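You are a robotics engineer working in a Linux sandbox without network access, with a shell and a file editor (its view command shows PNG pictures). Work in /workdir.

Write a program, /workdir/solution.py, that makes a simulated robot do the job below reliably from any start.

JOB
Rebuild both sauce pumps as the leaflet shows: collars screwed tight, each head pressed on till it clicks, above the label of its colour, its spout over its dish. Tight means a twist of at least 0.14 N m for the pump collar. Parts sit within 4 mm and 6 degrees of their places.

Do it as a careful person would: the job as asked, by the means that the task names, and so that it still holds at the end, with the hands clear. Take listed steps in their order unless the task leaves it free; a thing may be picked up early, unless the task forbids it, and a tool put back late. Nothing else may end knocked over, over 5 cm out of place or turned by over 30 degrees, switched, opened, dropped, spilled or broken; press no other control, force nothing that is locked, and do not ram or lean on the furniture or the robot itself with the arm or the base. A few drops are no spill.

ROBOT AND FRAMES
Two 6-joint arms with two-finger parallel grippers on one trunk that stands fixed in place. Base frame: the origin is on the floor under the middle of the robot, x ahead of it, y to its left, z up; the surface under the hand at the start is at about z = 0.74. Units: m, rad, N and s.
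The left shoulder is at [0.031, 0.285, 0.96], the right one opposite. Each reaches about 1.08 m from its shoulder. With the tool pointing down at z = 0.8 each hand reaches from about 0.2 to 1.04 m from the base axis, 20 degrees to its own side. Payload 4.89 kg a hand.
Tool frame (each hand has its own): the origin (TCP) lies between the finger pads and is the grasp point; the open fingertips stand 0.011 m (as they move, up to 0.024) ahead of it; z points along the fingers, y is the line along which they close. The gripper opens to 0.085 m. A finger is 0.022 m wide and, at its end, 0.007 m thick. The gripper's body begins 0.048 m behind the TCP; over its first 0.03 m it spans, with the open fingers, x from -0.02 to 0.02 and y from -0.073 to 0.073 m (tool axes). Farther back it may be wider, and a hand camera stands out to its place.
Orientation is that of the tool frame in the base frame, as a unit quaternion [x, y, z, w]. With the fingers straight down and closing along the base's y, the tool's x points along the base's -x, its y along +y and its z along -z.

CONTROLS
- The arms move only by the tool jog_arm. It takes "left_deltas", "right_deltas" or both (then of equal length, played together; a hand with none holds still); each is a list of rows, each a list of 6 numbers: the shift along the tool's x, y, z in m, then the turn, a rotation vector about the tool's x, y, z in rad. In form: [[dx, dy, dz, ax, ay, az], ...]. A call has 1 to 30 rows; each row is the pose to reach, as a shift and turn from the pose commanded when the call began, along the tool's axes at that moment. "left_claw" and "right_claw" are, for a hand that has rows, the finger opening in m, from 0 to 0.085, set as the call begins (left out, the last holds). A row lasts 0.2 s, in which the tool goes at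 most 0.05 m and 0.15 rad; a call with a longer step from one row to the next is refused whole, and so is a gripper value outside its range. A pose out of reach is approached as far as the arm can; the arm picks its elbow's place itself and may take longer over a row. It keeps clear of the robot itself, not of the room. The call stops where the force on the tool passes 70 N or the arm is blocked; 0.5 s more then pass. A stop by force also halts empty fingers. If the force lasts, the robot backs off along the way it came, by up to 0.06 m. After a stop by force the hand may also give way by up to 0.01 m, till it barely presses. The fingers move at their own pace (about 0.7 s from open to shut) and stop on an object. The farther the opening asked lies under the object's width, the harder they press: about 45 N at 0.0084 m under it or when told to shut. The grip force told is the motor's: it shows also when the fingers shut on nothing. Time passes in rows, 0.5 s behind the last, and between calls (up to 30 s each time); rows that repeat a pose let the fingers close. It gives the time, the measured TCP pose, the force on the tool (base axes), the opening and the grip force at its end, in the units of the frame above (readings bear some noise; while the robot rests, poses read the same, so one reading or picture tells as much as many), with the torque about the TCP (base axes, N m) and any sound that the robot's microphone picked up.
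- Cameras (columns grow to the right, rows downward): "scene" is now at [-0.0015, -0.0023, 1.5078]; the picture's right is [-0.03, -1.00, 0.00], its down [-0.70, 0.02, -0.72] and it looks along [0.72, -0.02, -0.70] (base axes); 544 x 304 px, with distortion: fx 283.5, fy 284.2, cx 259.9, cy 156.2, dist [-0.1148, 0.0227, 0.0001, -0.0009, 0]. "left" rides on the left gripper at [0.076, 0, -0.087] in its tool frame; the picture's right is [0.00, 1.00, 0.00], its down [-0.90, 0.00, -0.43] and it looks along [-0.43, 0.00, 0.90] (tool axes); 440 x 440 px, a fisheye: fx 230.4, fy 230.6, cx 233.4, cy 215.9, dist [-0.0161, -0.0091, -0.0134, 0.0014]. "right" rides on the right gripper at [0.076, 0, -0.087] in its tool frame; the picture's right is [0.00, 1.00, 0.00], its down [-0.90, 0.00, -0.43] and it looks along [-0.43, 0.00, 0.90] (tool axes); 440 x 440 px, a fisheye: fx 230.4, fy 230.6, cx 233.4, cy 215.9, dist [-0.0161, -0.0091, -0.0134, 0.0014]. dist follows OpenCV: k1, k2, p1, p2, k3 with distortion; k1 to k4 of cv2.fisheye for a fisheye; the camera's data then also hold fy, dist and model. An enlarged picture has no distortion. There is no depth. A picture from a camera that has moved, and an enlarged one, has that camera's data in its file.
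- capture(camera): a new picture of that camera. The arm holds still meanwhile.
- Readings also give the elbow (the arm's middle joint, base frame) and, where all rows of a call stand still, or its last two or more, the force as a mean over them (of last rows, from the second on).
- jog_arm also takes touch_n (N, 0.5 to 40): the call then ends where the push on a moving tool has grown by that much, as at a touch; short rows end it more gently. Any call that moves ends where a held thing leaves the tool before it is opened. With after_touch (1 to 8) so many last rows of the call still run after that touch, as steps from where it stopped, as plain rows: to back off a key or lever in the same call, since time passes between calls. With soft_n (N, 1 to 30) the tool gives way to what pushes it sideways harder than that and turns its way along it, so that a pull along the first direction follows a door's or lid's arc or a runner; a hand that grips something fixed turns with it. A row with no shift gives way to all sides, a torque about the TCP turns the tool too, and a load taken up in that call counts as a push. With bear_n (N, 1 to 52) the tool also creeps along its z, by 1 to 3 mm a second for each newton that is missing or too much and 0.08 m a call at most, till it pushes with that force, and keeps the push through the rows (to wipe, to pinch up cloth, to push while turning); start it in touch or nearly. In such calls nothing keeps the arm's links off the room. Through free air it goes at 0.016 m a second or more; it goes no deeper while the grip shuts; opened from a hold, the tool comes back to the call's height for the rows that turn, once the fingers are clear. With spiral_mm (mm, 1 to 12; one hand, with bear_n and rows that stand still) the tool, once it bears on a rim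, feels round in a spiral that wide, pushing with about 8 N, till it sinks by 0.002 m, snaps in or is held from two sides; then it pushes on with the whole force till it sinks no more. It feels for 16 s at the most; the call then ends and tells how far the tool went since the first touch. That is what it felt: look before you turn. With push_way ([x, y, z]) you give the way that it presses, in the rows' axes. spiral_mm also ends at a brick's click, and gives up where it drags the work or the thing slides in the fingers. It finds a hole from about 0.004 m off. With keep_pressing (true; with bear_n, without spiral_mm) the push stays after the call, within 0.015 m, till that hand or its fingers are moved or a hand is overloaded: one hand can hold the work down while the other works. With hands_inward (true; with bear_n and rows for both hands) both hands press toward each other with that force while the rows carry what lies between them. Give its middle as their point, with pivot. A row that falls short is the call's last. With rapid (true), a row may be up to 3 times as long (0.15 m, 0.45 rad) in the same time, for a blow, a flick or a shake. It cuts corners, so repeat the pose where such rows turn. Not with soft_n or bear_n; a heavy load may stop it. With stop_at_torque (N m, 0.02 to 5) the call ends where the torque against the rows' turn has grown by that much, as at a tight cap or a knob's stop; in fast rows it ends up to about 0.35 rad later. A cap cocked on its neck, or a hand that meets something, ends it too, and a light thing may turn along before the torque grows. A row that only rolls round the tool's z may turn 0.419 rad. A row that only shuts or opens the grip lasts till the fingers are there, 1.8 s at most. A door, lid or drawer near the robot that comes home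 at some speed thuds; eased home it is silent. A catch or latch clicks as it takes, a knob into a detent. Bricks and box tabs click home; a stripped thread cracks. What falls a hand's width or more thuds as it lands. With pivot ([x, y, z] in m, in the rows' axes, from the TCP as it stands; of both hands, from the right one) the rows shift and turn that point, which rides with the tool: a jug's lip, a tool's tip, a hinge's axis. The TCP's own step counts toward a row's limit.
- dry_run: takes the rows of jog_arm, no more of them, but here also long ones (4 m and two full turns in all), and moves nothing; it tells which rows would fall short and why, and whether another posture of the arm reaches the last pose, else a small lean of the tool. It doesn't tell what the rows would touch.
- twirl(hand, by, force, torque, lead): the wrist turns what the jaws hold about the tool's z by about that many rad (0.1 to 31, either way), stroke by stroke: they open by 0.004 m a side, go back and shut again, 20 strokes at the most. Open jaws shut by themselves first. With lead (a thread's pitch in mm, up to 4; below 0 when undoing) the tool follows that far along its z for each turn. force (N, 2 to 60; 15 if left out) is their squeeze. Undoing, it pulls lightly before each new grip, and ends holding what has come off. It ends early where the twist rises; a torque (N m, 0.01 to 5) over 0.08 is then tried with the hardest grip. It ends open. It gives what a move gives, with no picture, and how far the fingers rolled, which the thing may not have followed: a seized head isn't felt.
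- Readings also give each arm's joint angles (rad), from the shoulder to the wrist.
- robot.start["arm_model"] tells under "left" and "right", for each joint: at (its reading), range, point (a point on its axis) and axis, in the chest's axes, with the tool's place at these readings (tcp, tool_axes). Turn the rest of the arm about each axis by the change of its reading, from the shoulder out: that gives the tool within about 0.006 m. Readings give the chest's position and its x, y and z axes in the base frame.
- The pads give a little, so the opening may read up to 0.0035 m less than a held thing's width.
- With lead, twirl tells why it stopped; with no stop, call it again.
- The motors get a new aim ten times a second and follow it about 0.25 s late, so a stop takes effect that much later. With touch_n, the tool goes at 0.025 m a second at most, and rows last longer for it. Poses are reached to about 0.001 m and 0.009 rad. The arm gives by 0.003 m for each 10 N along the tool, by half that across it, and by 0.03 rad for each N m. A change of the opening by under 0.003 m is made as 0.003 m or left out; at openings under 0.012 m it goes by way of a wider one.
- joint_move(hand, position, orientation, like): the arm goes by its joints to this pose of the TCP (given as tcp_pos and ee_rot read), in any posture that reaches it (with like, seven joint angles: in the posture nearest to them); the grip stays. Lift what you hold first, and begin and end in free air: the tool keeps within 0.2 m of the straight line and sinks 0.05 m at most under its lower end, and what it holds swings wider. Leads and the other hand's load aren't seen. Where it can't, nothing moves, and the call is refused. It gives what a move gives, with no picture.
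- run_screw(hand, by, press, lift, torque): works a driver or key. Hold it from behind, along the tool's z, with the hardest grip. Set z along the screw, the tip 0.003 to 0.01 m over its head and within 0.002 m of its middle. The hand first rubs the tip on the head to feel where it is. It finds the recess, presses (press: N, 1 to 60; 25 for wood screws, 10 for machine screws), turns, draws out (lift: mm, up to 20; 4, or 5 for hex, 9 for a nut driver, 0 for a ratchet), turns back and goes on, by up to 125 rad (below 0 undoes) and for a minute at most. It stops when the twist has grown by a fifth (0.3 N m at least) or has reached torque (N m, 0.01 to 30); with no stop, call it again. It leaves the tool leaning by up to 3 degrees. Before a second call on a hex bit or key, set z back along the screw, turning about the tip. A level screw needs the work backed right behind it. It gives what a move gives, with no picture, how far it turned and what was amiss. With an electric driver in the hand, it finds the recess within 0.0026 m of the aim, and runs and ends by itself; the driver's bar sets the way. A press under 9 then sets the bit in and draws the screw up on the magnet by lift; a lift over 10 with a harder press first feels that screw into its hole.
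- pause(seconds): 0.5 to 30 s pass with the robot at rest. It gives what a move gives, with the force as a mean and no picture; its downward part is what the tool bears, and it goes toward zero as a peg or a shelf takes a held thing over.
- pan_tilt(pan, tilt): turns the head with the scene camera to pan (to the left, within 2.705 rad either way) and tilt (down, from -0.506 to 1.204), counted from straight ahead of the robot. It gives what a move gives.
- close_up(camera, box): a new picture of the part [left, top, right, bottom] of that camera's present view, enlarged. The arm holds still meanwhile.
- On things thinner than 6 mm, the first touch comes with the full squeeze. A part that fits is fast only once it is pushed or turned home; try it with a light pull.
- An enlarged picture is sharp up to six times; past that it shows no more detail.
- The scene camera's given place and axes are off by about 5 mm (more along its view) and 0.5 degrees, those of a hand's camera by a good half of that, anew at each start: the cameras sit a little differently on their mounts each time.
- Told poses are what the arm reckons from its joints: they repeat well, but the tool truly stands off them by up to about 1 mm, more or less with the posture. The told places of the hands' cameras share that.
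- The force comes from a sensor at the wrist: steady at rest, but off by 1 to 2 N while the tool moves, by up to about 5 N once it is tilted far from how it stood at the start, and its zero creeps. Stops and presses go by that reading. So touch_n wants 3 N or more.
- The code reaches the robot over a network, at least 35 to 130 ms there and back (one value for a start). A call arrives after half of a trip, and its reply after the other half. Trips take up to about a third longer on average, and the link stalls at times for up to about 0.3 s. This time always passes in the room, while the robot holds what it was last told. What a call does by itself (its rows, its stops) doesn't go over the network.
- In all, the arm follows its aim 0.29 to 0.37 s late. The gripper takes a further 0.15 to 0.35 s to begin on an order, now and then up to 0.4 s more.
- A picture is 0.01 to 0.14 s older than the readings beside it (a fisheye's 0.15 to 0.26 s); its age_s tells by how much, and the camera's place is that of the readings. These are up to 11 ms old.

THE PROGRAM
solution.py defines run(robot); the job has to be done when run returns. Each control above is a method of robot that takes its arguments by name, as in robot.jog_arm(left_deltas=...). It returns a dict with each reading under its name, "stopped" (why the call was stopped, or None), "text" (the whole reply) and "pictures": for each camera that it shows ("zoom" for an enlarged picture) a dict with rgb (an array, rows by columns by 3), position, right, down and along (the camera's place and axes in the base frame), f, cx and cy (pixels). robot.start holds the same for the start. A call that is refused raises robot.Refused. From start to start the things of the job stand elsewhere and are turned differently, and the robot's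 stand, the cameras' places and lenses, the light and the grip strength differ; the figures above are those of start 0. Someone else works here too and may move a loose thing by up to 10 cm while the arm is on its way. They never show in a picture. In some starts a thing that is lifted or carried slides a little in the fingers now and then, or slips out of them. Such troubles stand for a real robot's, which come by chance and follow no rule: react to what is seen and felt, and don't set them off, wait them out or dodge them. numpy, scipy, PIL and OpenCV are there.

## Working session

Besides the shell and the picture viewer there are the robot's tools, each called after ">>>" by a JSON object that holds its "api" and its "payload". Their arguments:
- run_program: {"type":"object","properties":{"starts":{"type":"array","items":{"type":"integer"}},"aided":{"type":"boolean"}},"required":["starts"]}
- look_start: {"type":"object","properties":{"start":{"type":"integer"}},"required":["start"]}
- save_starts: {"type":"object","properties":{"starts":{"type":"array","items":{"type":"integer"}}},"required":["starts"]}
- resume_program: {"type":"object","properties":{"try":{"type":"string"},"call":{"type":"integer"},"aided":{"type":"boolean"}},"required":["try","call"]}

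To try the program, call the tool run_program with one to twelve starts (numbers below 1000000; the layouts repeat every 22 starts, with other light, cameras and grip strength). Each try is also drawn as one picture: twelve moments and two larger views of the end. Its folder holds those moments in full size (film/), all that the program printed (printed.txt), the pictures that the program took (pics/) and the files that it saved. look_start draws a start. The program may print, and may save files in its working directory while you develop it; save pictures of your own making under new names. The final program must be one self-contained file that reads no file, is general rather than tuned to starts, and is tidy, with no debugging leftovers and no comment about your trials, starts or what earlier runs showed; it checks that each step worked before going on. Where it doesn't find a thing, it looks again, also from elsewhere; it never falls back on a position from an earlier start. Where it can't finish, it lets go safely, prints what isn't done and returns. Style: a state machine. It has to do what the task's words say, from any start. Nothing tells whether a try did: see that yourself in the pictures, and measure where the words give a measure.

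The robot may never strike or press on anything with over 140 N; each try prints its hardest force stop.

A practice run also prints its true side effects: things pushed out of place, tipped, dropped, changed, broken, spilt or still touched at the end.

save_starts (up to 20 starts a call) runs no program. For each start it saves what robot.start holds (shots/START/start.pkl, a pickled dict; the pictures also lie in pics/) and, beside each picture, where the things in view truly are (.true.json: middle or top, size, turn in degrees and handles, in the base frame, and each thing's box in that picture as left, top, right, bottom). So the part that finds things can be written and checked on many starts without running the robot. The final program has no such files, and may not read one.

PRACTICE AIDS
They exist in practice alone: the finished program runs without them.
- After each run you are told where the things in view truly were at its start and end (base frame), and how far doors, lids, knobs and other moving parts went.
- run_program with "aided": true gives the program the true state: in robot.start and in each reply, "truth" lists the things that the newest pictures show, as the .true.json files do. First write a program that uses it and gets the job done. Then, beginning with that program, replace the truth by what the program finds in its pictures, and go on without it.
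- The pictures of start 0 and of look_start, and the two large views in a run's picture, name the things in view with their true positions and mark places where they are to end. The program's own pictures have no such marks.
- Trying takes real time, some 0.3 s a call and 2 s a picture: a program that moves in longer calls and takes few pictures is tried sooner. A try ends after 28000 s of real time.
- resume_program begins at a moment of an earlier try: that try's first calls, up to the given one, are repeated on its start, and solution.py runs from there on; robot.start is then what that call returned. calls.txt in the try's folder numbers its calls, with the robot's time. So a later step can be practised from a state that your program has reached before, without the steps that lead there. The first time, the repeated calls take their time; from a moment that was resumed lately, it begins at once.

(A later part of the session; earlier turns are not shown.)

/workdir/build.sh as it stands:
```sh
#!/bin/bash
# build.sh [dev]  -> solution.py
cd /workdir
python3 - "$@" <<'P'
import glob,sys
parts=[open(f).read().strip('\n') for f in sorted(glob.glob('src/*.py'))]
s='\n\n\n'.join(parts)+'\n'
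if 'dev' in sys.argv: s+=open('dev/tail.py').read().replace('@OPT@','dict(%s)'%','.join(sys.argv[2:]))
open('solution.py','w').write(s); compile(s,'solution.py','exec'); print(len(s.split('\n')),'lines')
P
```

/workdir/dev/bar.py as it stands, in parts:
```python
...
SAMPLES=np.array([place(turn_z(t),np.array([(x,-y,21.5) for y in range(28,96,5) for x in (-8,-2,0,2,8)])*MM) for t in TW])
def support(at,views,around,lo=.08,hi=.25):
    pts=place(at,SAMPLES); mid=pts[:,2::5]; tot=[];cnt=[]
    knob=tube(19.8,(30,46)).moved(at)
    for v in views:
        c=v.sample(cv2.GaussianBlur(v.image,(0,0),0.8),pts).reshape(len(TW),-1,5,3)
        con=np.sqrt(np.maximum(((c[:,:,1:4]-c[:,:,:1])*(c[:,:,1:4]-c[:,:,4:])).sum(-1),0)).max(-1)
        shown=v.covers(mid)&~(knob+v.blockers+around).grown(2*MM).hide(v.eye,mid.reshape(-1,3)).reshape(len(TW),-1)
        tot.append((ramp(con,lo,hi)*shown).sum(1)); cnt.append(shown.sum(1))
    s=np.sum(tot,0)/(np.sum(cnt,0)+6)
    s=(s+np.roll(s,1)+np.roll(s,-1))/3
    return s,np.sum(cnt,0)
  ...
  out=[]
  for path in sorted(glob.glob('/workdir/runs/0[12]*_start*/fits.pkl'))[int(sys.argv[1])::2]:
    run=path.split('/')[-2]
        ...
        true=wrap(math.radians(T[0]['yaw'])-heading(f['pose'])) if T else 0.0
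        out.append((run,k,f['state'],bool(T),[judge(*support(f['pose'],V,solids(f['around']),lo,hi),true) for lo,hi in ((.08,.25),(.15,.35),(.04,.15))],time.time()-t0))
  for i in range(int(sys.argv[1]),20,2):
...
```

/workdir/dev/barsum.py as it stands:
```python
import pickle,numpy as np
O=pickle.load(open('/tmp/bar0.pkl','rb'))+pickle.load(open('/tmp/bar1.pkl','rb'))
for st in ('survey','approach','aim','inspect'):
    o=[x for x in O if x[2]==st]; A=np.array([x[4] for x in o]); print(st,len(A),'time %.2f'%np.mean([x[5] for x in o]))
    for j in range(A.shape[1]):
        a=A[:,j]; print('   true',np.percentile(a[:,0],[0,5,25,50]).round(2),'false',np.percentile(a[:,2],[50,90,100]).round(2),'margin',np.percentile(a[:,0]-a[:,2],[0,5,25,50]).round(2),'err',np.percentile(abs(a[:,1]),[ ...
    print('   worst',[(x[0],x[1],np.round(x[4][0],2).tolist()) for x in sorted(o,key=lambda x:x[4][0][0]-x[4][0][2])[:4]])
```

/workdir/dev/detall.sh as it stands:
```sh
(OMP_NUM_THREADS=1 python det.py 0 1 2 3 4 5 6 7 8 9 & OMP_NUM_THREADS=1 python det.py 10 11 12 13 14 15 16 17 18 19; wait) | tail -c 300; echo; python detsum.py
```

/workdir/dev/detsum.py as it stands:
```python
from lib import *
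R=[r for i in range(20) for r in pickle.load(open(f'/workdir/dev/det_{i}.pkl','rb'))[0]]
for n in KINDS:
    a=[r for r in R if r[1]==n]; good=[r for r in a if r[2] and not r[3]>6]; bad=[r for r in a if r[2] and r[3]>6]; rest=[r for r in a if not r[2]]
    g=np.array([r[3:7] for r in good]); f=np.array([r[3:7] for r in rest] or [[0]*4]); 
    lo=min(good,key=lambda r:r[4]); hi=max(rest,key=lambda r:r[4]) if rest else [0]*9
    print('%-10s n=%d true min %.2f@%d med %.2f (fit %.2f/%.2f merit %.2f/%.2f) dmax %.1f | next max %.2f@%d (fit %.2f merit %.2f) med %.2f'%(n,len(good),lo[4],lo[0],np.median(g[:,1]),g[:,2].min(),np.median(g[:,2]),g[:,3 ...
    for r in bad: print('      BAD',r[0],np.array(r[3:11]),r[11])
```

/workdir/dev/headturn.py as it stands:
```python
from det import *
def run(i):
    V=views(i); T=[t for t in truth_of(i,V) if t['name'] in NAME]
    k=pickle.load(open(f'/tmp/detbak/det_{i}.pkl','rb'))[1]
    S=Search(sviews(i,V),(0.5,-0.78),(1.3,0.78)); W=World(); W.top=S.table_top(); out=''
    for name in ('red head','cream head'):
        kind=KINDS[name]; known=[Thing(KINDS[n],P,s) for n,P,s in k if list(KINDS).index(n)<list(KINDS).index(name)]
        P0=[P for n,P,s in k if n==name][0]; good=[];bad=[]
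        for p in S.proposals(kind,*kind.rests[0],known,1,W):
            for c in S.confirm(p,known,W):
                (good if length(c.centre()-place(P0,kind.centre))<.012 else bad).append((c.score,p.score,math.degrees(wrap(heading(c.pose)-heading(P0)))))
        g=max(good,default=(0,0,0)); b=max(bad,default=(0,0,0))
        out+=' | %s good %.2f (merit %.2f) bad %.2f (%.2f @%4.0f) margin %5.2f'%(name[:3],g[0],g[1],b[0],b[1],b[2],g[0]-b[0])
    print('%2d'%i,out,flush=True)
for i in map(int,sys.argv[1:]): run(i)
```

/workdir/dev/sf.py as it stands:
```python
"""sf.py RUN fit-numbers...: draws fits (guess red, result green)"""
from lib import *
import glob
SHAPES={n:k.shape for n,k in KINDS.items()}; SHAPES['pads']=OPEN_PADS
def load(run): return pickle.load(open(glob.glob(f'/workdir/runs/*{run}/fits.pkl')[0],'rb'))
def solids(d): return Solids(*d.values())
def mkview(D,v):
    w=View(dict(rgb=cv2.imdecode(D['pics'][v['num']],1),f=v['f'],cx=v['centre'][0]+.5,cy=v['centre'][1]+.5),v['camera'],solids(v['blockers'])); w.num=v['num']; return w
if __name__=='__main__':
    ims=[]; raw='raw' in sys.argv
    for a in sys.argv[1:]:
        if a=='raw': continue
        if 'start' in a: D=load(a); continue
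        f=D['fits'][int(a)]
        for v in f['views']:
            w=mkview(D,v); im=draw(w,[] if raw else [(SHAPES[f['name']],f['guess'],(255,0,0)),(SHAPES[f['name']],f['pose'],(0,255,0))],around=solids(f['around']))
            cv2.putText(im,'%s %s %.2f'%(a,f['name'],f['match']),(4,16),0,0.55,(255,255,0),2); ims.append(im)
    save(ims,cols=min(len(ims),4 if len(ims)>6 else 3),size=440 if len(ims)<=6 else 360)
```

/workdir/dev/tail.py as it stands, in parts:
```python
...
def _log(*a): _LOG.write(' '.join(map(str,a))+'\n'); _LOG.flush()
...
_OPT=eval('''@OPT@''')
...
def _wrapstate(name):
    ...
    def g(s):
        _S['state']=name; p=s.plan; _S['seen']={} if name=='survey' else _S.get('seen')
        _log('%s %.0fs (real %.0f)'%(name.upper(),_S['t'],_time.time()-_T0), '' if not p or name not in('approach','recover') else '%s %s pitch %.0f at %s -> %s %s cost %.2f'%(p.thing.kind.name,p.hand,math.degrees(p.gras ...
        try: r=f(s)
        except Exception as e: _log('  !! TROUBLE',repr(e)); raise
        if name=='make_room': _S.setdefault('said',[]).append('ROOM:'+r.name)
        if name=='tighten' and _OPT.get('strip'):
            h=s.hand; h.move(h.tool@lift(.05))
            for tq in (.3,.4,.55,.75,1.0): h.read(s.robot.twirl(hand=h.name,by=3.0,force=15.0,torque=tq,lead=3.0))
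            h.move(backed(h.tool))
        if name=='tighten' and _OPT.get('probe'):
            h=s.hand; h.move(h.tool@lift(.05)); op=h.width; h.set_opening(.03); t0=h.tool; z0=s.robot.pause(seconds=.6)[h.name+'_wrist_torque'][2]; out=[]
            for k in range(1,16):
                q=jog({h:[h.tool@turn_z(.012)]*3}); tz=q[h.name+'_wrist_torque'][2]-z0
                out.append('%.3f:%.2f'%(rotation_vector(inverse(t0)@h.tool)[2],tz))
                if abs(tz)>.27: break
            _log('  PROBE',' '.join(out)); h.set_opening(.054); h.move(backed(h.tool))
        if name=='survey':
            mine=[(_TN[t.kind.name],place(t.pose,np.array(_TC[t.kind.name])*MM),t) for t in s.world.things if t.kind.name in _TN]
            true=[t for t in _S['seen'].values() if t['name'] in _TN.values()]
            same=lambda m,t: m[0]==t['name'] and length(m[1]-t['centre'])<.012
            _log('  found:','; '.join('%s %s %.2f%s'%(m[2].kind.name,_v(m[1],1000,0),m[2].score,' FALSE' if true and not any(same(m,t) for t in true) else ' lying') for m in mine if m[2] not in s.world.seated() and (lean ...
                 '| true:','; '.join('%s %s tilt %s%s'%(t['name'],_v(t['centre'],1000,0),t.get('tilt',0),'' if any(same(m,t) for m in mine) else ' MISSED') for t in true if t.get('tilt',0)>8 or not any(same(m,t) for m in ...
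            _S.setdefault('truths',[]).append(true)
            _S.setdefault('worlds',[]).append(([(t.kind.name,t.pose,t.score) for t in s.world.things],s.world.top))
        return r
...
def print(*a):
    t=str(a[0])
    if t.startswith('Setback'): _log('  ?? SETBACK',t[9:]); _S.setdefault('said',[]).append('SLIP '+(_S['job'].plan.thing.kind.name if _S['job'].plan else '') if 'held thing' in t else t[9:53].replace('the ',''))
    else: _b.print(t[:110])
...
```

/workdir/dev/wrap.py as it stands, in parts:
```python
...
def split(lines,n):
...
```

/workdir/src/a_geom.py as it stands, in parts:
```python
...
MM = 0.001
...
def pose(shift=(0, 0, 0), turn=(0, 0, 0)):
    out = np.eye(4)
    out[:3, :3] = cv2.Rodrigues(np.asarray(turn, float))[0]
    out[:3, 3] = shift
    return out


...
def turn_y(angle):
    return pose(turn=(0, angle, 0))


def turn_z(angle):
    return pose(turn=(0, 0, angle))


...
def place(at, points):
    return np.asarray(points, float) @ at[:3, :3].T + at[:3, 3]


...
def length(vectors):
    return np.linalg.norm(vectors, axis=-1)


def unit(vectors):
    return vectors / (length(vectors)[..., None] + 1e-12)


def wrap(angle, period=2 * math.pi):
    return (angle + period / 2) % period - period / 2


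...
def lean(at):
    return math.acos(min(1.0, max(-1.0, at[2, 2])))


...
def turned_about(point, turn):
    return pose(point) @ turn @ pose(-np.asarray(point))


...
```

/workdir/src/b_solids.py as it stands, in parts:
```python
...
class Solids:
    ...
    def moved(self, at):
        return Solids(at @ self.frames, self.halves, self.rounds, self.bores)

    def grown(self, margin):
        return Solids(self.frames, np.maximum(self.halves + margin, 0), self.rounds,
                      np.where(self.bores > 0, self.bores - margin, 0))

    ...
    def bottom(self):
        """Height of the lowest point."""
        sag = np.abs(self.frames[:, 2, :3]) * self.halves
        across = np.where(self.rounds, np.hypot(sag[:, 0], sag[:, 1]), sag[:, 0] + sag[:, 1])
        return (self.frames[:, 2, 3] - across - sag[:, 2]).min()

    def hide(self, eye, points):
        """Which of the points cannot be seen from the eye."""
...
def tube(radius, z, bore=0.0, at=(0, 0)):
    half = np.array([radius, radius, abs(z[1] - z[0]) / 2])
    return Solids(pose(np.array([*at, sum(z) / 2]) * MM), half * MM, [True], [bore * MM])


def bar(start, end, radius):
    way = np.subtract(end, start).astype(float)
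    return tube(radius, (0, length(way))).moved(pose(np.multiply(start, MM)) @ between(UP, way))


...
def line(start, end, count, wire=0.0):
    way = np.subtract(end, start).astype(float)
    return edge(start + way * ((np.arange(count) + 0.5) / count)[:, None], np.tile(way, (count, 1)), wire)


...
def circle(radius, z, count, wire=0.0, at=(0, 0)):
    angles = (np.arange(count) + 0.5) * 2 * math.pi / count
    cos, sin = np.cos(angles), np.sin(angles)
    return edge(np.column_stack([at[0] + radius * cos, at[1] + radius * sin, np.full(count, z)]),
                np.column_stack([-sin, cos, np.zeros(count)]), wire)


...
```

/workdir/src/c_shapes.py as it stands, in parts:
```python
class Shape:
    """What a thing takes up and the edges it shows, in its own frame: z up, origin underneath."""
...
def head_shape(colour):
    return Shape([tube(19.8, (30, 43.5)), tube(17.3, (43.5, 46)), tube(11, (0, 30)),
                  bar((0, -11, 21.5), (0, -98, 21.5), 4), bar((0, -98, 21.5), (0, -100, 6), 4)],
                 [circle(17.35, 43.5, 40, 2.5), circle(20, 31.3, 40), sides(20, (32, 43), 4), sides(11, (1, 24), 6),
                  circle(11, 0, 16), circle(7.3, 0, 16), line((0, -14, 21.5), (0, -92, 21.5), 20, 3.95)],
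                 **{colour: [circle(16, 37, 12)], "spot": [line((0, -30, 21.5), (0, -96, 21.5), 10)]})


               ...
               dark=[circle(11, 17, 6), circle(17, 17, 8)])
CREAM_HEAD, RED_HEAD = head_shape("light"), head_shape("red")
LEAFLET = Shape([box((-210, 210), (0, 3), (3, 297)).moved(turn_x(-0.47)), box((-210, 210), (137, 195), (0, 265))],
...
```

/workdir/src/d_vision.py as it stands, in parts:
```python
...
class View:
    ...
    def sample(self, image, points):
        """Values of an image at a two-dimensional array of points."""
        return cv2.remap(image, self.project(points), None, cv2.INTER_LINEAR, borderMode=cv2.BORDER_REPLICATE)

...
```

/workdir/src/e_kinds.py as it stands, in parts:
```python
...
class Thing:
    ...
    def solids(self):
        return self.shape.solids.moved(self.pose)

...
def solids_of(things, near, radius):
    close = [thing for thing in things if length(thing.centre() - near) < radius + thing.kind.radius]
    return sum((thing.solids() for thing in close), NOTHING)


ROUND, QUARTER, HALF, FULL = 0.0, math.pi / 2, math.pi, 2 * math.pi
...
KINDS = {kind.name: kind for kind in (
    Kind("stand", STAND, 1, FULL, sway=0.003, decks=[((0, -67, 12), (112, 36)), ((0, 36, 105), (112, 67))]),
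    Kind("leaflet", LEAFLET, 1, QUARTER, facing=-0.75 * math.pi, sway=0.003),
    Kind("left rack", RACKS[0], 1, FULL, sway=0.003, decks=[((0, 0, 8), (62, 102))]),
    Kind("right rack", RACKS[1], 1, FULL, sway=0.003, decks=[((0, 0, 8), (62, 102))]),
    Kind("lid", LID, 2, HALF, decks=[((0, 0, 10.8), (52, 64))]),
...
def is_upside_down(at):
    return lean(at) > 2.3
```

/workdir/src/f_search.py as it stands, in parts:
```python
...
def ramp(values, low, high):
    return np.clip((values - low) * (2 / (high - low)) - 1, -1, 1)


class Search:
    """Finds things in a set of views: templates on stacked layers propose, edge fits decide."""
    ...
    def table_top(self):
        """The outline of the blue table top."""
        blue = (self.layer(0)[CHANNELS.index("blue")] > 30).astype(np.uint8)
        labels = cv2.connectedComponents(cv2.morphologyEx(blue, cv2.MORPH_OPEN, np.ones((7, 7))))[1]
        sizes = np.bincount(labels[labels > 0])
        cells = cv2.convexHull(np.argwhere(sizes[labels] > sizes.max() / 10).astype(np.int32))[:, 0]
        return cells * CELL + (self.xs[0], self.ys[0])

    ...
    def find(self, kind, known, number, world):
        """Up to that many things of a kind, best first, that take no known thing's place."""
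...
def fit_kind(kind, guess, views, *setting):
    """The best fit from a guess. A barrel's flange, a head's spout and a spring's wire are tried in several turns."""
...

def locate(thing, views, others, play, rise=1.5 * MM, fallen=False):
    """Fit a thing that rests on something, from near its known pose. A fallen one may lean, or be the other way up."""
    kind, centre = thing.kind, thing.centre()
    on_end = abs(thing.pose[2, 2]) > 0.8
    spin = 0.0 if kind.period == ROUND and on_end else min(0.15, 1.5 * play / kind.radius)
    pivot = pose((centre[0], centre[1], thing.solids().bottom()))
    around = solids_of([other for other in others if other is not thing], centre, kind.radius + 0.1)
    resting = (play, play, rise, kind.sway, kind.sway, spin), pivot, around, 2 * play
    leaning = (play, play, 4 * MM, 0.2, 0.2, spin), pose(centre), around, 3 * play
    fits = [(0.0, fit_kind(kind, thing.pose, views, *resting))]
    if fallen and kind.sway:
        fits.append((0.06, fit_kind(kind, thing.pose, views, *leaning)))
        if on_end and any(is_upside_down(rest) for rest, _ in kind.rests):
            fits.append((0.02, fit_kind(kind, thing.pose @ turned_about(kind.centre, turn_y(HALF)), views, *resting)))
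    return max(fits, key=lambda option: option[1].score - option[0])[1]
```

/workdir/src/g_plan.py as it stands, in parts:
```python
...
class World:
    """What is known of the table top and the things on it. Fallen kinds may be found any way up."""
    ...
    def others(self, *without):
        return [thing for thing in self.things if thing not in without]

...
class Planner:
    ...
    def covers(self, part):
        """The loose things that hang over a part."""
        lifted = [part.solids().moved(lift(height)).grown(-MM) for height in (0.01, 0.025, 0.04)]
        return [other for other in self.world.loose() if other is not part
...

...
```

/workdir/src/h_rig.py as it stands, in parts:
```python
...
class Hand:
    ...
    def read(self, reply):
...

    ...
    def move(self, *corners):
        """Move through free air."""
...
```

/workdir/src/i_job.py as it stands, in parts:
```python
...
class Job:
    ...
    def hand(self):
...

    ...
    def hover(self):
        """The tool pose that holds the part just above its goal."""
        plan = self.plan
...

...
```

View /workdir/pics/m.png

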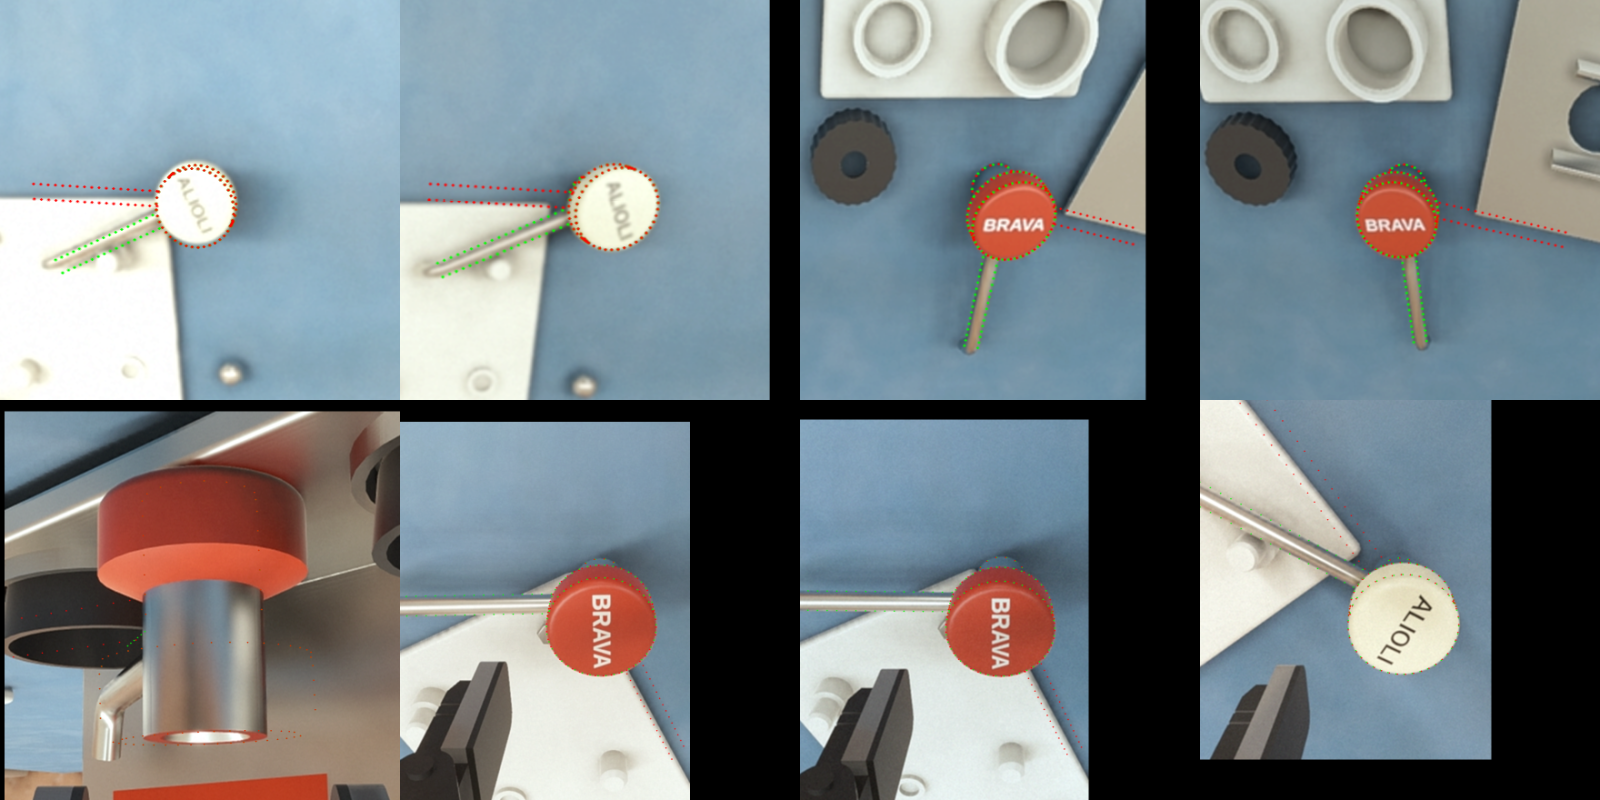

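```bash
cd /workdir/dev && python - <<'E'
s=open('bar.py').read()
s=s.replace("""        con=np.sqrt(np.maximum(((c[:,:,1:4]-c[:,:,:1])*(c[:,:,1:4]-c[:,:,4:])).sum(-1),0)).max(-1)
""","""        w=c[...,0]-c[...,2]; grey=w[:,:,1:4]>w[:,:,::4].max(-1,keepdims=True)-blue
        con=np.sqrt(np.maximum(((c[:,:,1:4]-c[:,:,:1])*(c[:,:,1:4]-c[:,:,4:])).sum(-1)*grey,0)).max(-1)
""").replace("lo=.08,hi=.25","lo=.08,hi=.25,blue=.2").replace("lo,hi),true) for lo,hi in ((.08,.25),(.15,.35),(.04,.15))","lo,hi,b),true) for lo,hi,b in ((.08,.25,.2),(.08,.25,.3),(.08,.25,.12),(.12,.3,.2))")
open('bar.py','w').write(s)
E
(OMP_NUM_THREADS=1 python bar.py 0 & OMP_NUM_THREADS=1 python bar.py 1; wait); python barsum.py
```

```text
survey 39 time 0.18
   true [0.36 0.38 0.68 0.82] false [-0.31 -0.01  0.1 ] margin [0.34 0.45 0.86 1.04] err [0.9 2.9 4.5] shown [14. 24. 27.]
   true [0.38 0.4  0.7  0.82] false [-0.19  0.12  0.73] margin [-0.21  0.41  0.74  0.96] err [0.9 2.9 6. ] shown [14. 24. 27.]
   true [0.34 0.38 0.68 0.82] false [-0.39 -0.07  0.09] margin [0.42 0.55 0.87 1.06] err [0.9 2.9 4.5] shown [14. 24. 27.]
   true [0.24 0.32 0.67 0.82] false [-0.38 -0.1  -0.  ] margin [0.32 0.45 0.93 1.1 ] err [0.9 2.9 6. ] shown [14. 24. 27.]
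   worst [('7', 'cream head', [0.37, -2.86, 0.03, 41.0]), ('17', 'cream head', [0.52, 0.68, 0.1, 27.0]), ('4', 'red head', [0.36, 4.5, -0.09, 56.0]), ('5', 'red head', [0.38, 0.5, -0.24, 42.0])]
approach 126 time 0.08
   true [0.   0.52 0.66 0.7 ] false [-0.04  0.27  0.67] margin [-0.42  0.21  0.55  0.68] err [0.5 2.3 3.1] shown [ 0.   8.5 14. ]
   true [0.   0.52 0.68 0.7 ] false [0.05 0.4  0.67] margin [-0.42  0.1   0.45  0.61] err [0.6 2.3 3.1] shown [ 0.   8.5 14. ]
   true [0.   0.49 0.63 0.7 ] false [-0.09  0.25  0.67] margin [-0.42  0.16  0.56  0.73] err [0.6 2.2 3. ] shown [ 0.   8.5 14. ]
   true [0.   0.5  0.64 0.7 ] false [-0.1   0.26  0.61] margin [-0.42  0.29  0.56  0.72] err [0.5 2.3 3.1] shown [ 0.   8.5 14. ]
   worst [('023_start69', 484, [0.0, -3.0, 0.42, 0.0]), ('022_start61', 201, [0.68, 0.64, 0.67, 14.0]), ('020_start40', 430, [0.7, -0.08, 0.62, 14.0]), ('022_start62', 213, [0.7, -0.78, 0.59, 14.0])]
aim 125 time 0.03
   true [0.   0.21 0.46 0.58] false [0.22 0.43 0.62] margin [-0.33 -0.09  0.12  0.33] err [ 1.5  9.  10.6] shown [ 0.   6.2 11. ]
   true [0.   0.23 0.47 0.6 ] false [0.25 0.44 0.62] margin [-0.26 -0.12  0.14  0.29] err [ 1.5  9.  10.6] shown [ 0.   6.2 11. ]
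   true [0.   0.2  0.43 0.56] false [0.2  0.43 0.62] margin [-0.33 -0.11  0.1   0.29] err [ 1.5  9.  10.6] shown [ 0.   6.2 11. ]
   true [0.   0.13 0.42 0.55] false [0.18 0.4  0.62] margin [-0.33 -0.14  0.11  0.33] err [ 1.5 10.  10.6] shown [ 0.   6.2 11. ]
   worst [('019_start35', 278, [0.01, 10.5, 0.33, 0.0]), ('022_start58', 210, [0.0, -10.19, 0.26, 0.0]), ('019_start22', 266, [0.4, 1.28, 0.61, 12.0]), ('019_start27', 213, [0.19, 7.5, 0.39, 14.0])]
inspect 114 time 0.14
   true [0.24 0.35 0.54 0.63] false [0.22 0.43 0.54] margin [-0.13  0.02  0.22  0.39] err [0.6 3.6 7.9] shown [ 7.   12.95 14.  ]
   true [0.24 0.36 0.55 0.64] false [0.24 0.43 0.54] margin [-0.13  0.03  0.22  0.39] err [0.8 3.  7.9] shown [ 7.   12.95 14.  ]
   true [0.24 0.32 0.51 0.6 ] false [0.2  0.42 0.54] margin [-0.13  0.01  0.19  0.36] err [0.9 3.6 7.9] shown [ 7.   12.95 14.  ]
   true [0.14 0.28 0.49 0.6 ] false [0.16 0.39 0.5 ] margin [-0.19  0.02  0.22  0.42] err [0.7 3.  7.9] shown [ 7.   12.95 14.  ]
   worst [('023_start70', 493, [0.3, -1.78, 0.43, 14.0]), ('021_start53', 212, [0.28, 1.6, 0.33, 14.0]), ('020_start44', 308, [0.29, -1.67, 0.33, 14.0]), ('020_start47', 269, [0.46, 2.36, 0.49, 14.0])]
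```

```bash
cd /workdir && python - <<'E'
p='src/f_search.py'; s=open(p).read()
a=s.index("def locate(")
s=s[:a]+'''def fit_resting(thing, views, around, play, rise, fallen):
    """Fit a thing that rests on something, from near its known pose. A fallen one may lean, or be the other way up."""
    kind, centre = thing.kind, thing.centre()
    on_end = abs(thing.pose[2, 2]) > 0.8
    spin = 0.0 if kind.period == ROUND and on_end else min(0.15, 1.5 * play / kind.radius)
    pivot = pose((centre[0], centre[1], thing.solids().bottom()))
    resting = (play, play, rise, kind.sway, kind.sway, spin), pivot, around, 2 * play
    leaning = (play, play, 4 * MM, 0.2, 0.2, spin), pose(centre), around, 3 * play
    fits = [(0.0, fit_kind(kind, thing.pose, views, *resting))]
    if fallen and kind.sway:
        fits.append((0.06, fit_kind(kind, thing.pose, views, *leaning)))
        if on_end and any(is_upside_down(rest) for rest, _ in kind.rests):
            fits.append((0.02, fit_kind(kind, thing.pose @ turned_about(kind.centre, turn_y(HALF)), views, *resting)))
    return max(fits, key=lambda option: option[1].score - option[0])[1]


def find_spout(at, views, around):
    """The twist of a head that best puts its spout on a narrow bar, no bluer than what lies beside it, and the
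    support for that: from -1 where the views show no bar, over 0 where they show nothing, to 1."""
    twists = np.linspace(-HALF, HALF, 240, endpoint=False)
    middles = np.array([place(at @ turn_z(twist), SPOUT) for twist in twists])
    votes, counts = np.zeros(len(twists)), np.zeros(len(twists))
    for view in views:
        across = unit(np.cross(middles[:, -1:] - middles[:, :1], view.eye - middles))
        points = middles[:, :, None] + across[:, :, None] * np.array([[-8], [8], [-2], [0], [2]]) * MM
        colours = view.sample(cv2.GaussianBlur(view.image, (0, 0), 0.8), points.reshape(len(twists), -1, 3))
        left, right, inside = np.split(colours.reshape(points.shape), [1, 2], axis=2)
        steps = inside - left, inside - right
        steely = np.minimum(*(step[..., 0] - step[..., 2] for step in steps)) > -0.2
        contrast = np.sqrt(np.maximum((steps[0] * steps[1]).sum(axis=3) * steely, 0)).max(axis=2)
        hidden = (KNOB.moved(at) + view.blockers + around).grown(2 * MM).hide(view.eye, middles.reshape(-1, 3))
        shown = view.covers(middles) & ~hidden.reshape(contrast.shape)
        votes += (ramp(contrast, 0.08, 0.25) * shown).sum(axis=1)
        counts += shown.sum(axis=1)
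    support = sum(np.roll(votes / (counts + 6), step) for step in (-1, 0, 1)) / 3
    best = (support + 0.45 * (np.abs(twists) < 0.2)).argmax()
    return twists[best], support[best]


def locate(thing, views, others, play, rise=1.5 * MM, fallen=False):
    """Fit a thing among the others. A head's knob fits whichever way it points, so its spout is sought all round."""
    around = solids_of([other for other in others if other is not thing], thing.centre(), thing.kind.radius + 0.1)
    fit = fit_resting(thing, views, around, play, rise, fallen)
    if "head" in thing.kind.name and abs(fit.pose[2, 2]) > 0.7:
        twist, support = find_spout(fit.pose, views, around)
        if abs(twist) > 0.2:
            fit = fit_resting(Thing(thing.kind, fit.pose @ turn_z(twist), None), views, around, play, rise, fallen)
        fit.score += 0.2 * min(support - 0.2, 0.0)
        fit.match *= support > -0.15
    return fit
'''
open(p,'w').write(s)
p='src/c_shapes.py'; s=open(p).read()
s=s.replace("""    return Shape([tube(19.8, (30, 43.5)), tube(17.3, (43.5, 46)), tube(11, (0, 30)),
                  bar((0, -11, 21.5), (0, -98, 21.5), 4), bar((0, -98, 21.5), (0, -100, 6), 4)],""","""    return Shape([KNOB, bar((0, -11, 21.5), (0, -98, 21.5), 4), bar((0, -98, 21.5), (0, -100, 6), 4)],""")
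s=s.replace("""                 **{colour: [circle(16, 37, 12)], "spot": [line((0, -30, 21.5), (0, -96, 21.5), 10)]})""","""                 **{colour: [circle(16, 37, 12)], "spot": [SPOUT]})""")
s=s.replace("""CREAM_HEAD, RED_HEAD = head_shape""","""KNOB = tube(19.8, (30, 43.5)) + tube(17.3, (43.5, 46)) + tube(11, (0, 30))
SPOUT = line((0, -26, 21.5), (0, -96, 21.5), 14)[:, :3]
CREAM_HEAD, RED_HEAD = head_shape""")
open(p,'w').write(s)
E
grep -n "def line" -A5 src/b_solids.py; grep -n "def unit" -A3 src/a_geom.py; grep -n "def length" -A3 src/a_geom.py; cd dev; (OMP_NUM_THREADS=1 python headturn.py 0 1 2 3 4 5 6 7 8 9 > /tmp/a.txt & OMP_NUM_THREADS=1 python headturn.py 10 11 12 13 14 15 16 17 18 19 > /tmp/b.txt; wait); cat /tmp/a.txt /tmp/b.txt; cat srch.py
```

```text
108:def line(start, end, count, wire=0.0):
109-    way = np.subtract(end, start).astype(float)
110-    return edge(start + way * ((np.arange(count) + 0.5) / count)[:, None], np.tile(way, (count, 1)), wire)
111-
112-
113-def oblong(x, y, z, count):
88:def unit(vectors):
89-    return vectors / (length(vectors)[..., None] + 1e-12)
90-
91-
84:def length(vectors):
85-    return np.linalg.norm(vectors, axis=-1)
86-
87-
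 0  | red good 0.61 (merit 0.73) bad 0.30 (0.41 @  93) margin  0.31 | cre good 0.63 (merit 0.67) bad 0.35 (0.49 @  92) margin  0.28
 1  | red good 0.65 (merit 0.73) bad 0.02 (-0.02 @ -83) margin  0.63 | cre good 0.60 (merit 0.70) bad 0.35 (0.50 @ -13) margin  0.25
 2  | red good 0.64 (merit 0.74) bad 0.00 (0.00 @   0) margin  0.64 | cre good 0.57 (merit 0.62) bad 0.33 (0.47 @  62) margin  0.25
 3  | red good 0.52 (merit 0.60) bad 0.00 (0.00 @   0) margin  0.52 | cre good 0.55 (merit 0.59) bad 0.35 (0.49 @  78) margin  0.20
 4  | red good 0.51 (merit 0.59) bad 0.23 (0.30 @-100) margin  0.28 | cre good 0.59 (merit 0.68) bad 0.34 (0.46 @ 155) margin  0.25
 5  | red good 0.53 (merit 0.57) bad 0.24 (0.29 @-154) margin  0.30 | cre good 0.66 (merit 0.73) bad 0.27 (0.42 @ 111) margin  0.39
 6  | red good 0.59 (merit 0.72) bad 0.12 (0.10 @-175) margin  0.47 | cre good 0.00 (merit 0.00) bad 0.32 (0.45 @ -99) margin -0.32
 7  | red good 0.58 (merit 0.65) bad 0.00 (0.00 @   0) margin  0.58 | cre good 0.53 (merit 0.57) bad 0.33 (0.47 @-118) margin  0.20
 8  | red good 0.57 (merit 0.74) bad 0.00 (0.00 @   0) margin  0.57 | cre good 0.59 (merit 0.62) bad 0.32 (0.48 @ 167) margin  0.27
 9  | red good 0.56 (merit 0.64) bad 0.00 (0.00 @   0) margin  0.56 | cre good 0.55 (merit 0.67) bad 0.33 (0.46 @ -30) margin  0.22
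10  | red good 0.50 (merit 0.64) bad 0.05 (0.01 @ -83) margin  0.45 | cre good 0.51 (merit 0.58) bad 0.37 (0.49 @ -10) margin  0.14
11  | red good 0.62 (merit 0.74) bad -0.15 (-0.28 @-166) margin  0.77 | cre good 0.49 (merit 0.57) bad 0.33 (0.47 @  34) margin  0.16
12  | red good 0.54 (merit 0.69) bad 0.00 (0.00 @   0) margin  0.54 | cre good 0.53 (merit 0.51) bad 0.32 (0.49 @  71) margin  0.21
13  | red good 0.50 (merit 0.67) bad 0.00 (0.00 @   0) margin  0.50 | cre good 0.69 (merit 0.73) bad 0.33 (0.48 @ -87) margin  0.37
14  | red good 0.63 (merit 0.73) bad 0.00 (0.00 @   0) margin  0.63 | cre good 0.53 (merit 0.59) bad 0.30 (0.42 @  62) margin  0.23
15  | red good 0.61 (merit 0.74) bad 0.00 (0.00 @   0) margin  0.61 | cre good 0.46 (merit 0.49) bad 0.35 (0.48 @ -40) margin  0.11
16  | red good 0.57 (merit 0.68) bad 0.00 (0.00 @   0) margin  0.57 | cre good 0.63 (merit 0.65) bad 0.35 (0.46 @  84) margin  0.28
17  | red good 0.53 (merit 0.68) bad 0.28 (0.36 @ -52) margin  0.25 | cre good 0.44 (merit 0.54) bad 0.34 (0.48 @ 164) margin  0.10
18  | red good 0.57 (merit 0.74) bad 0.00 (0.00 @   0) margin  0.57 | cre good 0.59 (merit 0.67) bad 0.32 (0.47 @  -4) margin  0.27
19  | red good 0.56 (merit 0.69) bad 0.28 (0.34 @  49) margin  0.28 | cre good 0.64 (merit 0.68) bad 0.30 (0.44 @ -81) margin  0.34
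"""srch.py RUN survey# kinds...: redo a survey offline with these kinds fallen"""
from sf import *
TN={'dish':'drip dish','lid':'pump lid','barrel':'pump barrel','ball':'valve ball','spring':'pump spring','piston':'pump piston','collar':'pump collar','red head':'red pump head','cream head':'cream pump head'}
TC={'dish':(0,0,8.5),'lid':(0,0,13),'barrel':(0,0,61),'ball':(0,0,8),'spring':(0,0,25),'piston':(0,0,44.5),'collar':(0,0,8.5),'red head':(0,-42,23),'cream head':(0,-42,23)}
D=load(sys.argv[1]); n=int(sys.argv[2]); V=[mkview(D,v) for v in D['surveys'][n]]
S=Search(V,(0.5,-0.78),(1.3,0.78)); W=World(); W.top=S.table_top(); old=[Thing(KINDS[k],T,s) for k,T,s in D['worlds'][n][0]]
for name in sys.argv[3:]:
    k=KINDS[name]; W.things=[t for t in old if t.kind is not k]; W.fallen={k}; t0=time.time()
    known=[t for t in W.things if list(KINDS).index(t.kind.name)<list(KINDS).index(name) or t.pose[2,3]>.755]
    for s in W.seats: s.done=True
    F=S.find(k,known,k.number+2,W)
    print(name,'%.0fs'%(time.time()-t0),'; '.join('%s lean %.0f %.2f'%((place(f.pose,np.array(TC[name])*MM)*1000).round(),math.degrees(lean(f.pose)),f.score) for f in F))
    print('   true',[((np.array(t['centre'])*1000).round(),t.get('tilt')) for t in D['truths'][n] if t['name']==TN[name]])
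```

```bash
cd /workdir/dev && bash detall.sh 2>&1 | tail -15 | grep -i "head\|BAD" | cut -c1-200
cat > headloc.py <<'E'
"""recorded close looks at heads, through find_spout: right pose kept, wrong heading mended?"""
from sf import *
out=[]
for path in sorted(glob.glob('/workdir/runs/0[12]*_start*/fits.pkl'))[int(sys.argv[1])::2]:
    run=path.split('/')[-2]
    if int(run[:3])<18: continue
    D=pickle.load(open(path,'rb')); best={}
    for k,f in enumerate(D['fits']):
        if 'head' not in f['name'] or f['state']=='aim' or abs(f['pose'][2,2])<0.7: continue
        key=tuple(v['num'] for v in f['views'])
        if f['match']>=.225 and (key not in best or f['match']>best[key][1]['match']): best[key]=(k,f)
    for k,f in best.values():
        T=[t for t in f['truth'] if t['name']==f['name'].replace(' ',' pump ')]
        ok=not T or length(place(f['pose'],np.array((0,-42,23))*MM)-T[0]['centre'])<0.008
        V=[mkview(D,v) for v in f['views']]; r=[]
        for tw in (0,0.5,-0.5,1.3,-1.3,2.2,-2.2,3.1):
            t,s=find_spout(f['pose']@turn_z(tw),V,solids(f['around'])); r.append((wrap(t+tw),s))
        out.append((run,k,f['state'],ok,bool(T),len(V),math.degrees(lean(f['pose'])),np.array(r)))
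pickle.dump(out,open(f'/tmp/hl{sys.argv[1]}.pkl','wb'))
E
(OMP_NUM_THREADS=1 python headloc.py 0 & OMP_NUM_THREADS=1 python headloc.py 1; wait); python - <<'E'
import pickle,numpy as np
O=pickle.load(open('/tmp/hl0.pkl','rb'))+pickle.load(open('/tmp/hl1.pkl','rb'))
for st in ('approach','inspect'):
    o=[x for x in O if x[2]==st and x[3]]; A=np.array([x[7] for x in o])
    mended=abs(A[:,1:,0])<.1; rejected=~mended&(A[:,1:,1]<=-.15)
    print(st,len(o),'true support',np.percentile(A[:,0,1],[0,2,10,50]).round(2),'wrong: mended %.2f rejected %.2f passed %.2f'%(mended.mean(),rejected.mean(),(~mended&~rejected).mean()))
    print('  right fits disturbed:',[(x[0],x[1],x[4],x[5],round(x[6]),x[7][0].round(2).tolist()) for x in o if abs(x[7][0,0])>.2 or x[7][0,1]<.1])
print('wrong fits:',[(x[0],x[1],x[2],x[5],round(x[6]),x[7][0].round(2).tolist()) for x in O if not x[3]])
E
```

```text
red head   n=20 true min 0.50@13 med 0.57 (fit 0.00/0.00 merit 0.00/0.00) dmax 2.1 | next max 0.30@0 (fit 0.00 merit 0.00) med 0.26
cream head n=20 true min 0.44@17 med 0.57 (fit 0.00/0.00 merit 0.00/0.00) dmax 5.5 | next max 0.40@0 (fit 0.00 merit 0.00) med 0.35
approach 158 true support [0.41 0.46 0.59 0.7 ] wrong: mended 0.93 rejected 0.00 passed 0.07
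  right fits disturbed: []
inspect 116 true support [0.27 0.35 0.41 0.64] wrong: mended 0.86 rejected 0.00 passed 0.14
  right fits disturbed: []
wrong fits: [('023_start71', 439, 'approach', 1, 3, [-0.05, -0.27]), ('023_start71', 443, 'approach', 1, 4, [-0.08, -0.25]), ('023_start71', 454, 'approach', 1, 3, [-0.05, -0.32])]
```

```bash
cd /workdir/dev && python - <<'E'
import pickle,numpy as np
R=[r for i in range(20) for r in pickle.load(open(f'/workdir/dev/det_{i}.pkl','rb'))[0]]
for n in dict.fromkeys(r[1] for r in R):
    m=[]
    for i in range(20):
        a=[r for r in R if r[0]==i and r[1]==n]; g=min(r[4] for r in a if r[2]); b=[r for r in a if not r[2]]
        m.append((round(g-(b[0][4] if b else 0),2),i,round(g,2),np.round(b[0][7:11],2).tolist() if b else None))
    print(n,sorted(m,key=lambda x:x[0])[:3])
E
grep -l "FALSE\|MISSED" ../runs/02[12]*/log.txt | wc -l; for f in ../runs/02[0-4]*/log.txt; do grep -m1 "found:" $f | grep "FALSE\|MISSED" | sed "s|^|$(basename $(dirname $f))|" | cut -c1-260; done
```

```text
stand [(0.19, 10, 0.45, [1.08, 0.04, 0.79, 0.0]), (0.25, 13, 0.51, [1.09, 0.11, 0.79, 0.0]), (0.27, 3, 0.52, [1.07, -0.11, 0.79, 0.0])]
leaflet [(0.22, 8, 0.49, [0.9, 0.0, 0.87, 0.0]), (0.33, 16, 0.33, None), (0.35, 19, 0.35, None)]
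left rack [(0.09, 10, 0.41, [0.79, -0.35, 0.76, 0.0]), (0.11, 7, 0.43, [0.79, -0.36, 0.76, 0.0]), (0.11, 17, 0.43, [0.79, -0.4, 0.76, 0.0])]
right rack [(0.23, 6, 0.46, [1.01, -0.18, 0.76, 0.0]), (0.23, 8, 0.38, [1.06, -0.15, 0.76, 0.0]), (0.24, 4, 0.43, [0.79, 0.37, 0.76, 0.0])]
lid [(0.26, 4, 0.57, [0.75, -0.3, 0.76, 0.01]), (0.28, 17, 0.56, [0.75, -0.39, 0.76, 0.0]), (0.29, 0, 0.59, [0.75, 0.32, 0.76, 0.0])]
red head [(0.21, 13, 0.5, [1.06, 0.7, 0.76, 0.01]), (0.22, 10, 0.5, [0.96, -0.65, 0.76, 0.06]), (np.float64(0.25), 17, 0.53, [1.03, -0.71, 0.76, 0.06])]
barrel [(0.07, 12, 0.42, [0.88, -0.43, 0.81, 0.01]), (0.08, 0, 0.43, [0.7, 0.31, 0.76, 1.54]), (0.09, 15, 0.44, [0.7, 0.35, 0.77, 1.54])]
cream head [(0.07, 17, 0.44, [1.03, 0.05, 0.76, 1.27]), (0.11, 15, 0.46, [1.05, -0.09, 0.76, 0.04]), (0.12, 11, 0.49, [1.04, -0.07, 0.76, 1.37])]
dish [(0.06, 6, 0.48, [0.67, 0.29, 0.75, 0.0]), (0.06, 18, 0.48, [0.7, -0.2, 0.75, 0.0]), (0.09, 5, 0.51, [0.65, -0.01, 0.75, 0.0])]
collar [(0.38, 16, 0.52, [0.77, 0.23, 0.77, 1.57]), (0.4, 11, 0.47, [0.87, -0.53, 0.76, 0.0]), (0.41, 9, 0.6, [0.8, -0.2, 0.77, 1.57])]
piston [(0.16, 15, 0.45, [1.05, -0.02, 0.75, 1.64]), (0.16, 16, 0.44, [1.1, -0.17, 0.75, 1.65]), (0.18, 17, 0.42, [0.99, -0.07, 0.78, 0.0])]
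spring [(0.13, 1, 0.45, [0.71, 0.38, 0.75, 1.57]), (0.15, 5, 0.43, [0.87, 0.46, 0.76, 1.57]), (0.16, 11, 0.41, [0.97, -0.05, 0.75, 1.57])]
ball [(0.07, 9, 0.4, [0.83, 0.7, 0.75, 0.0]), (0.07, 12, 0.37, [0.71, -0.26, 0.75, 0.0]), (0.13, 5, 0.46, [0.86, -0.25, 0.76, 0.0])]
11
020_start40  found: red head [703 -419 763] 0.57 FALSE | true: 
020_start41  found: red head [620 -188 763] 0.56 FALSE | true: 
020_start46  found: red head [597 -278 763] 0.52 FALSE; spring [674 313 751] 0.45 lying | true: pump spring [674 312 751] tilt 90
020_start48  found: red head [816 -291 771] 0.58 FALSE | true: 
021_start50  found: red head [662 -389 763] 0.56 FALSE; cream head [622 397 757] 0.56 lying | true: cream pump head [621 399 753] tilt 75
021_start51  found: red head [983 -321 762] 0.55 FALSE; spring [945 333 752] 0.40 lying | true: pump spring [944 334 751] tilt 90
021_start52  found: red head [677 -78 763] 0.55 FALSE | true: 
021_start53  found: red head [682 -173 771] 0.58 FALSE | true: valve ball [824 -327 748] tilt 106
021_start55  found: red head [604 -199 763] 0.54 FALSE; spring [882 -545 750] 0.42 lying | true: pump spring [882 -544 751] tilt 90
021_start56  found: barrel [1126 74 757] 0.42 FALSE; ball [933 196 757] 0.24 FALSE | true: pump barrel [819 -439 809] tilt 0 MISSED; valve ball [888 -458 756] tilt 0 MISSED
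021_start57  found: red head [963 -343 763] 0.54 FALSE; spring [747 -216 751] 0.47 lying | true: pump spring [747 -216 751] tilt 90
022_start60  found: red head [728 -320 763] 0.55 FALSE | true: 
022_start61  found: red head [659 -297 763] 0.51 FALSE | true: 
022_start63  found: red head [623 -187 763] 0.53 FALSE | true: 
022_start66  found: red head [631 -333 763] 0.57 FALSE | true: 
023_start68  found: red head [597 -279 763] 0.56 FALSE; spring [674 312 751] 0.43 lying | true: pump spring [674 312 751] tilt 90
023_start69  found: red head [716 -475 763] 0.54 FALSE | true: 
023_start72  found: red head [664 -390 763] 0.56 FALSE; cream head [624 396 757] 0.53 lying | true: cream pump head [621 399 753] tilt 75
023_start74  found: red head [675 -79 763] 0.56 FALSE | true: 
024_start76  found: red head [656 -356 763] 0.47 FALSE; piston [805 249 750] 0.53 lying | true: pump piston [804 248 749] tilt 94
024_start78  found: red head [741 -299 763] 0.56 FALSE | true: 
024_start79  found: red head [967 -344 763] 0.49 FALSE; spring [747 -216 751] 0.47 lying | true: pump spring [747 -216 751] tilt 90
024_start82  found: red head [729 -319 763] 0.57 FALSE | true: 
024_start83  found: red head [663 -300 763] 0.53 FALSE | true: 
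```

```bash
cd /workdir/dev && cat > headsurv.py <<'E'
from sf import *
TN={'red head':'red pump head','cream head':'cream pump head'}
cases=[]
for path in sorted(glob.glob('/workdir/runs/0[12]*_start*/fits.pkl'))[int(sys.argv[1])::2]:
    run=path.split('/')[-2]
    if int(run[:3])<18: continue
    D=pickle.load(open(path,'rb')); done=set()
    for n,T in enumerate(D['truths'] or []):
        for name in TN:
            t=[t for t in T if t['name']==TN[name]]
            if n==0 or not t or n>=len(D['surveys']): continue
            t=t[0]; key=(name,*np.round(t['centre'],2))
            first=[q for q in D['truths'][0] if q['name']==TN[name]]
            if key in done or (t.get('tilt',0)<8 and (t['centre'][2]<.775 or t['centre'][2]>.92)) or (first and length(np.subtract(first[0]['centre'],t['centre']))<.01): continue
            done.add(key)
            V=[mkview(D,v) for v in D['surveys'][n]]
            S=Search(V,(0.5,-0.78),(1.3,0.78)); W=World(); W.top=S.table_top(); old=[Thing(KINDS[k],P,s) for k,P,s in D['worlds'][n][0]]
            k=KINDS[name]; W.things=[q for q in old if q.kind is not k]; W.fallen={k}
            known=[q for q in W.things if list(KINDS).index(q.kind.name)<list(KINDS).index(name) or q.pose[2,3]>.755]
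            for s in W.seats: s.done=True
            F=S.find(k,known,2,W); err=lambda f: length(place(f.pose,np.array((0,-42,23))*MM)-t['centre'])*1000
            was=[q for q in old if q.kind is k]
            print(run,n,name[:3],'tilt',t.get('tilt'),'z',t['centre'][2],'| was',['%.0fmm %.2f'%(err(f),f.score) for f in was],'| now',['%.0fmm %.2f'%(err(f),f.score) for f in F],flush=True)
E
(OMP_NUM_THREADS=1 timeout 560 python headsurv.py 0 > /tmp/a.txt & OMP_NUM_THREADS=1 timeout 560 python headsurv.py 1 > /tmp/b.txt; wait); cat /tmp/a.txt /tmp/b.txt
```

```text
018_start27 14 cre tilt 180 z 0.023 | was ['1409mm 0.40'] | now ['1415mm 0.36', '1312mm 0.35']
020_start41 7 cre tilt 180 z 0.763 | was ['2mm 0.51'] | now ['2mm 0.53', '233mm 0.35']
020_start41 8 cre tilt 180 z 0.763 | was ['1mm 0.50'] | now ['1mm 0.51', '526mm 0.33']
020_start41 11 cre tilt 75 z 0.754 | was ['5mm 0.56'] | now ['5mm 0.55', '282mm 0.37']
020_start47 6 red tilt 75 z 0.759 | was ['2mm 0.50'] | now ['2mm 0.51', '511mm 0.26']
020_start47 7 red tilt 180 z 0.023 | was ['1434mm 0.32'] | now ['1456mm 0.27', '1461mm 0.26']
020_start49 4 red tilt 180 z 0.763 | was ['0mm 0.44'] | now ['0mm 0.50', '1014mm 0.20']
020_start49 7 red tilt 180 z 0.763 | was ['1mm 0.44'] | now ['1mm 0.50', '928mm 0.20']
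020_start49 11 red tilt 75 z 0.754 | was ['4mm 0.57'] | now ['4mm 0.53', '565mm 0.26']
023_start71 2 red tilt 39 z 0.912 | was ['31mm 0.28'] | now ['32mm 0.28', '128mm 0.19']
023_start71 3 red tilt 75 z 0.014 | was ['1399mm 0.28'] | now ['1437mm 0.25', '1392mm 0.21']
023_start73 2 cre tilt 75 z 0.759 | was ['3mm 0.50'] | now ['3mm 0.48', '512mm 0.35']
024_start81 2 cre tilt 9 z 0.766 | was ['512mm 0.35'] | now ['119mm 0.34', '692mm 0.33']
024_start81 3 cre tilt 74 z 0.758 | was ['7mm 0.45'] | now ['7mm 0.36', '513mm 0.31']
018_start22 6 cre tilt 75 z 0.861 | was ['5mm 0.44'] | now ['5mm 0.45', '380mm 0.37']
018_start22 8 cre tilt 75 z 0.754 | was ['4mm 0.59'] | now ['3mm 0.53', '360mm 0.37']
018_start22 9 cre tilt 75 z 0.754 | was ['4mm 0.46'] | now ['4mm 0.48', '339mm 0.37']
018_start34 5 cre tilt 75 z 0.754 | was ['4mm 0.60'] | now ['4mm 0.60', '602mm 0.34']
019_start22 7 cre tilt 75 z 0.754 | was ['4mm 0.62'] | now ['3mm 0.61', '747mm 0.36']
020_start44 13 red tilt 74 z 0.76 | was ['11mm 0.42'] | now ['11mm 0.38', '665mm 0.27']
020_start44 15 red tilt 75 z 0.754 | was ['3mm 0.62'] | now ['3mm 0.57', '556mm 0.24']
023_start70 2 red tilt 75 z 0.754 | was ['4mm 0.56'] | now ['4mm 0.54', '818mm 0.28']
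023_start70 3 red tilt 180 z 0.763 | was ['0mm 0.48'] | now ['0mm 0.53', '916mm 0.28']
024_start82 4 cre tilt 75 z 0.754 | was ['3mm 0.53'] | now ['3mm 0.53', '232mm 0.35']
```

```bash
cd /workdir && python - <<'E'
p='dev/tail.py'; s=open(p).read()
s=s.replace("""        try: r=f(s)
""","""        if name=='insert' and _OPT.get('yaw') and p.seat and 'head' in p.thing.kind.name and not _S.get(('yaw',p.thing.kind.name)):
            _S['yaw',p.thing.kind.name]=y=_random.choice((-1,1))*_random.uniform(.08,_OPT['yaw']); s.plan=p._replace(goal=p.goal@turn_z(y)); _log('  YAW OFFSET %.1f'%math.degrees(y)); s.hand.move(s.hover())
        try: r=f(s)
""")
open(p,'w').write(s)
E
./build.sh dev drop=0.3 'kinds=("collar",)' most=2 yaw=0.25
```

```text
2379 lines
```

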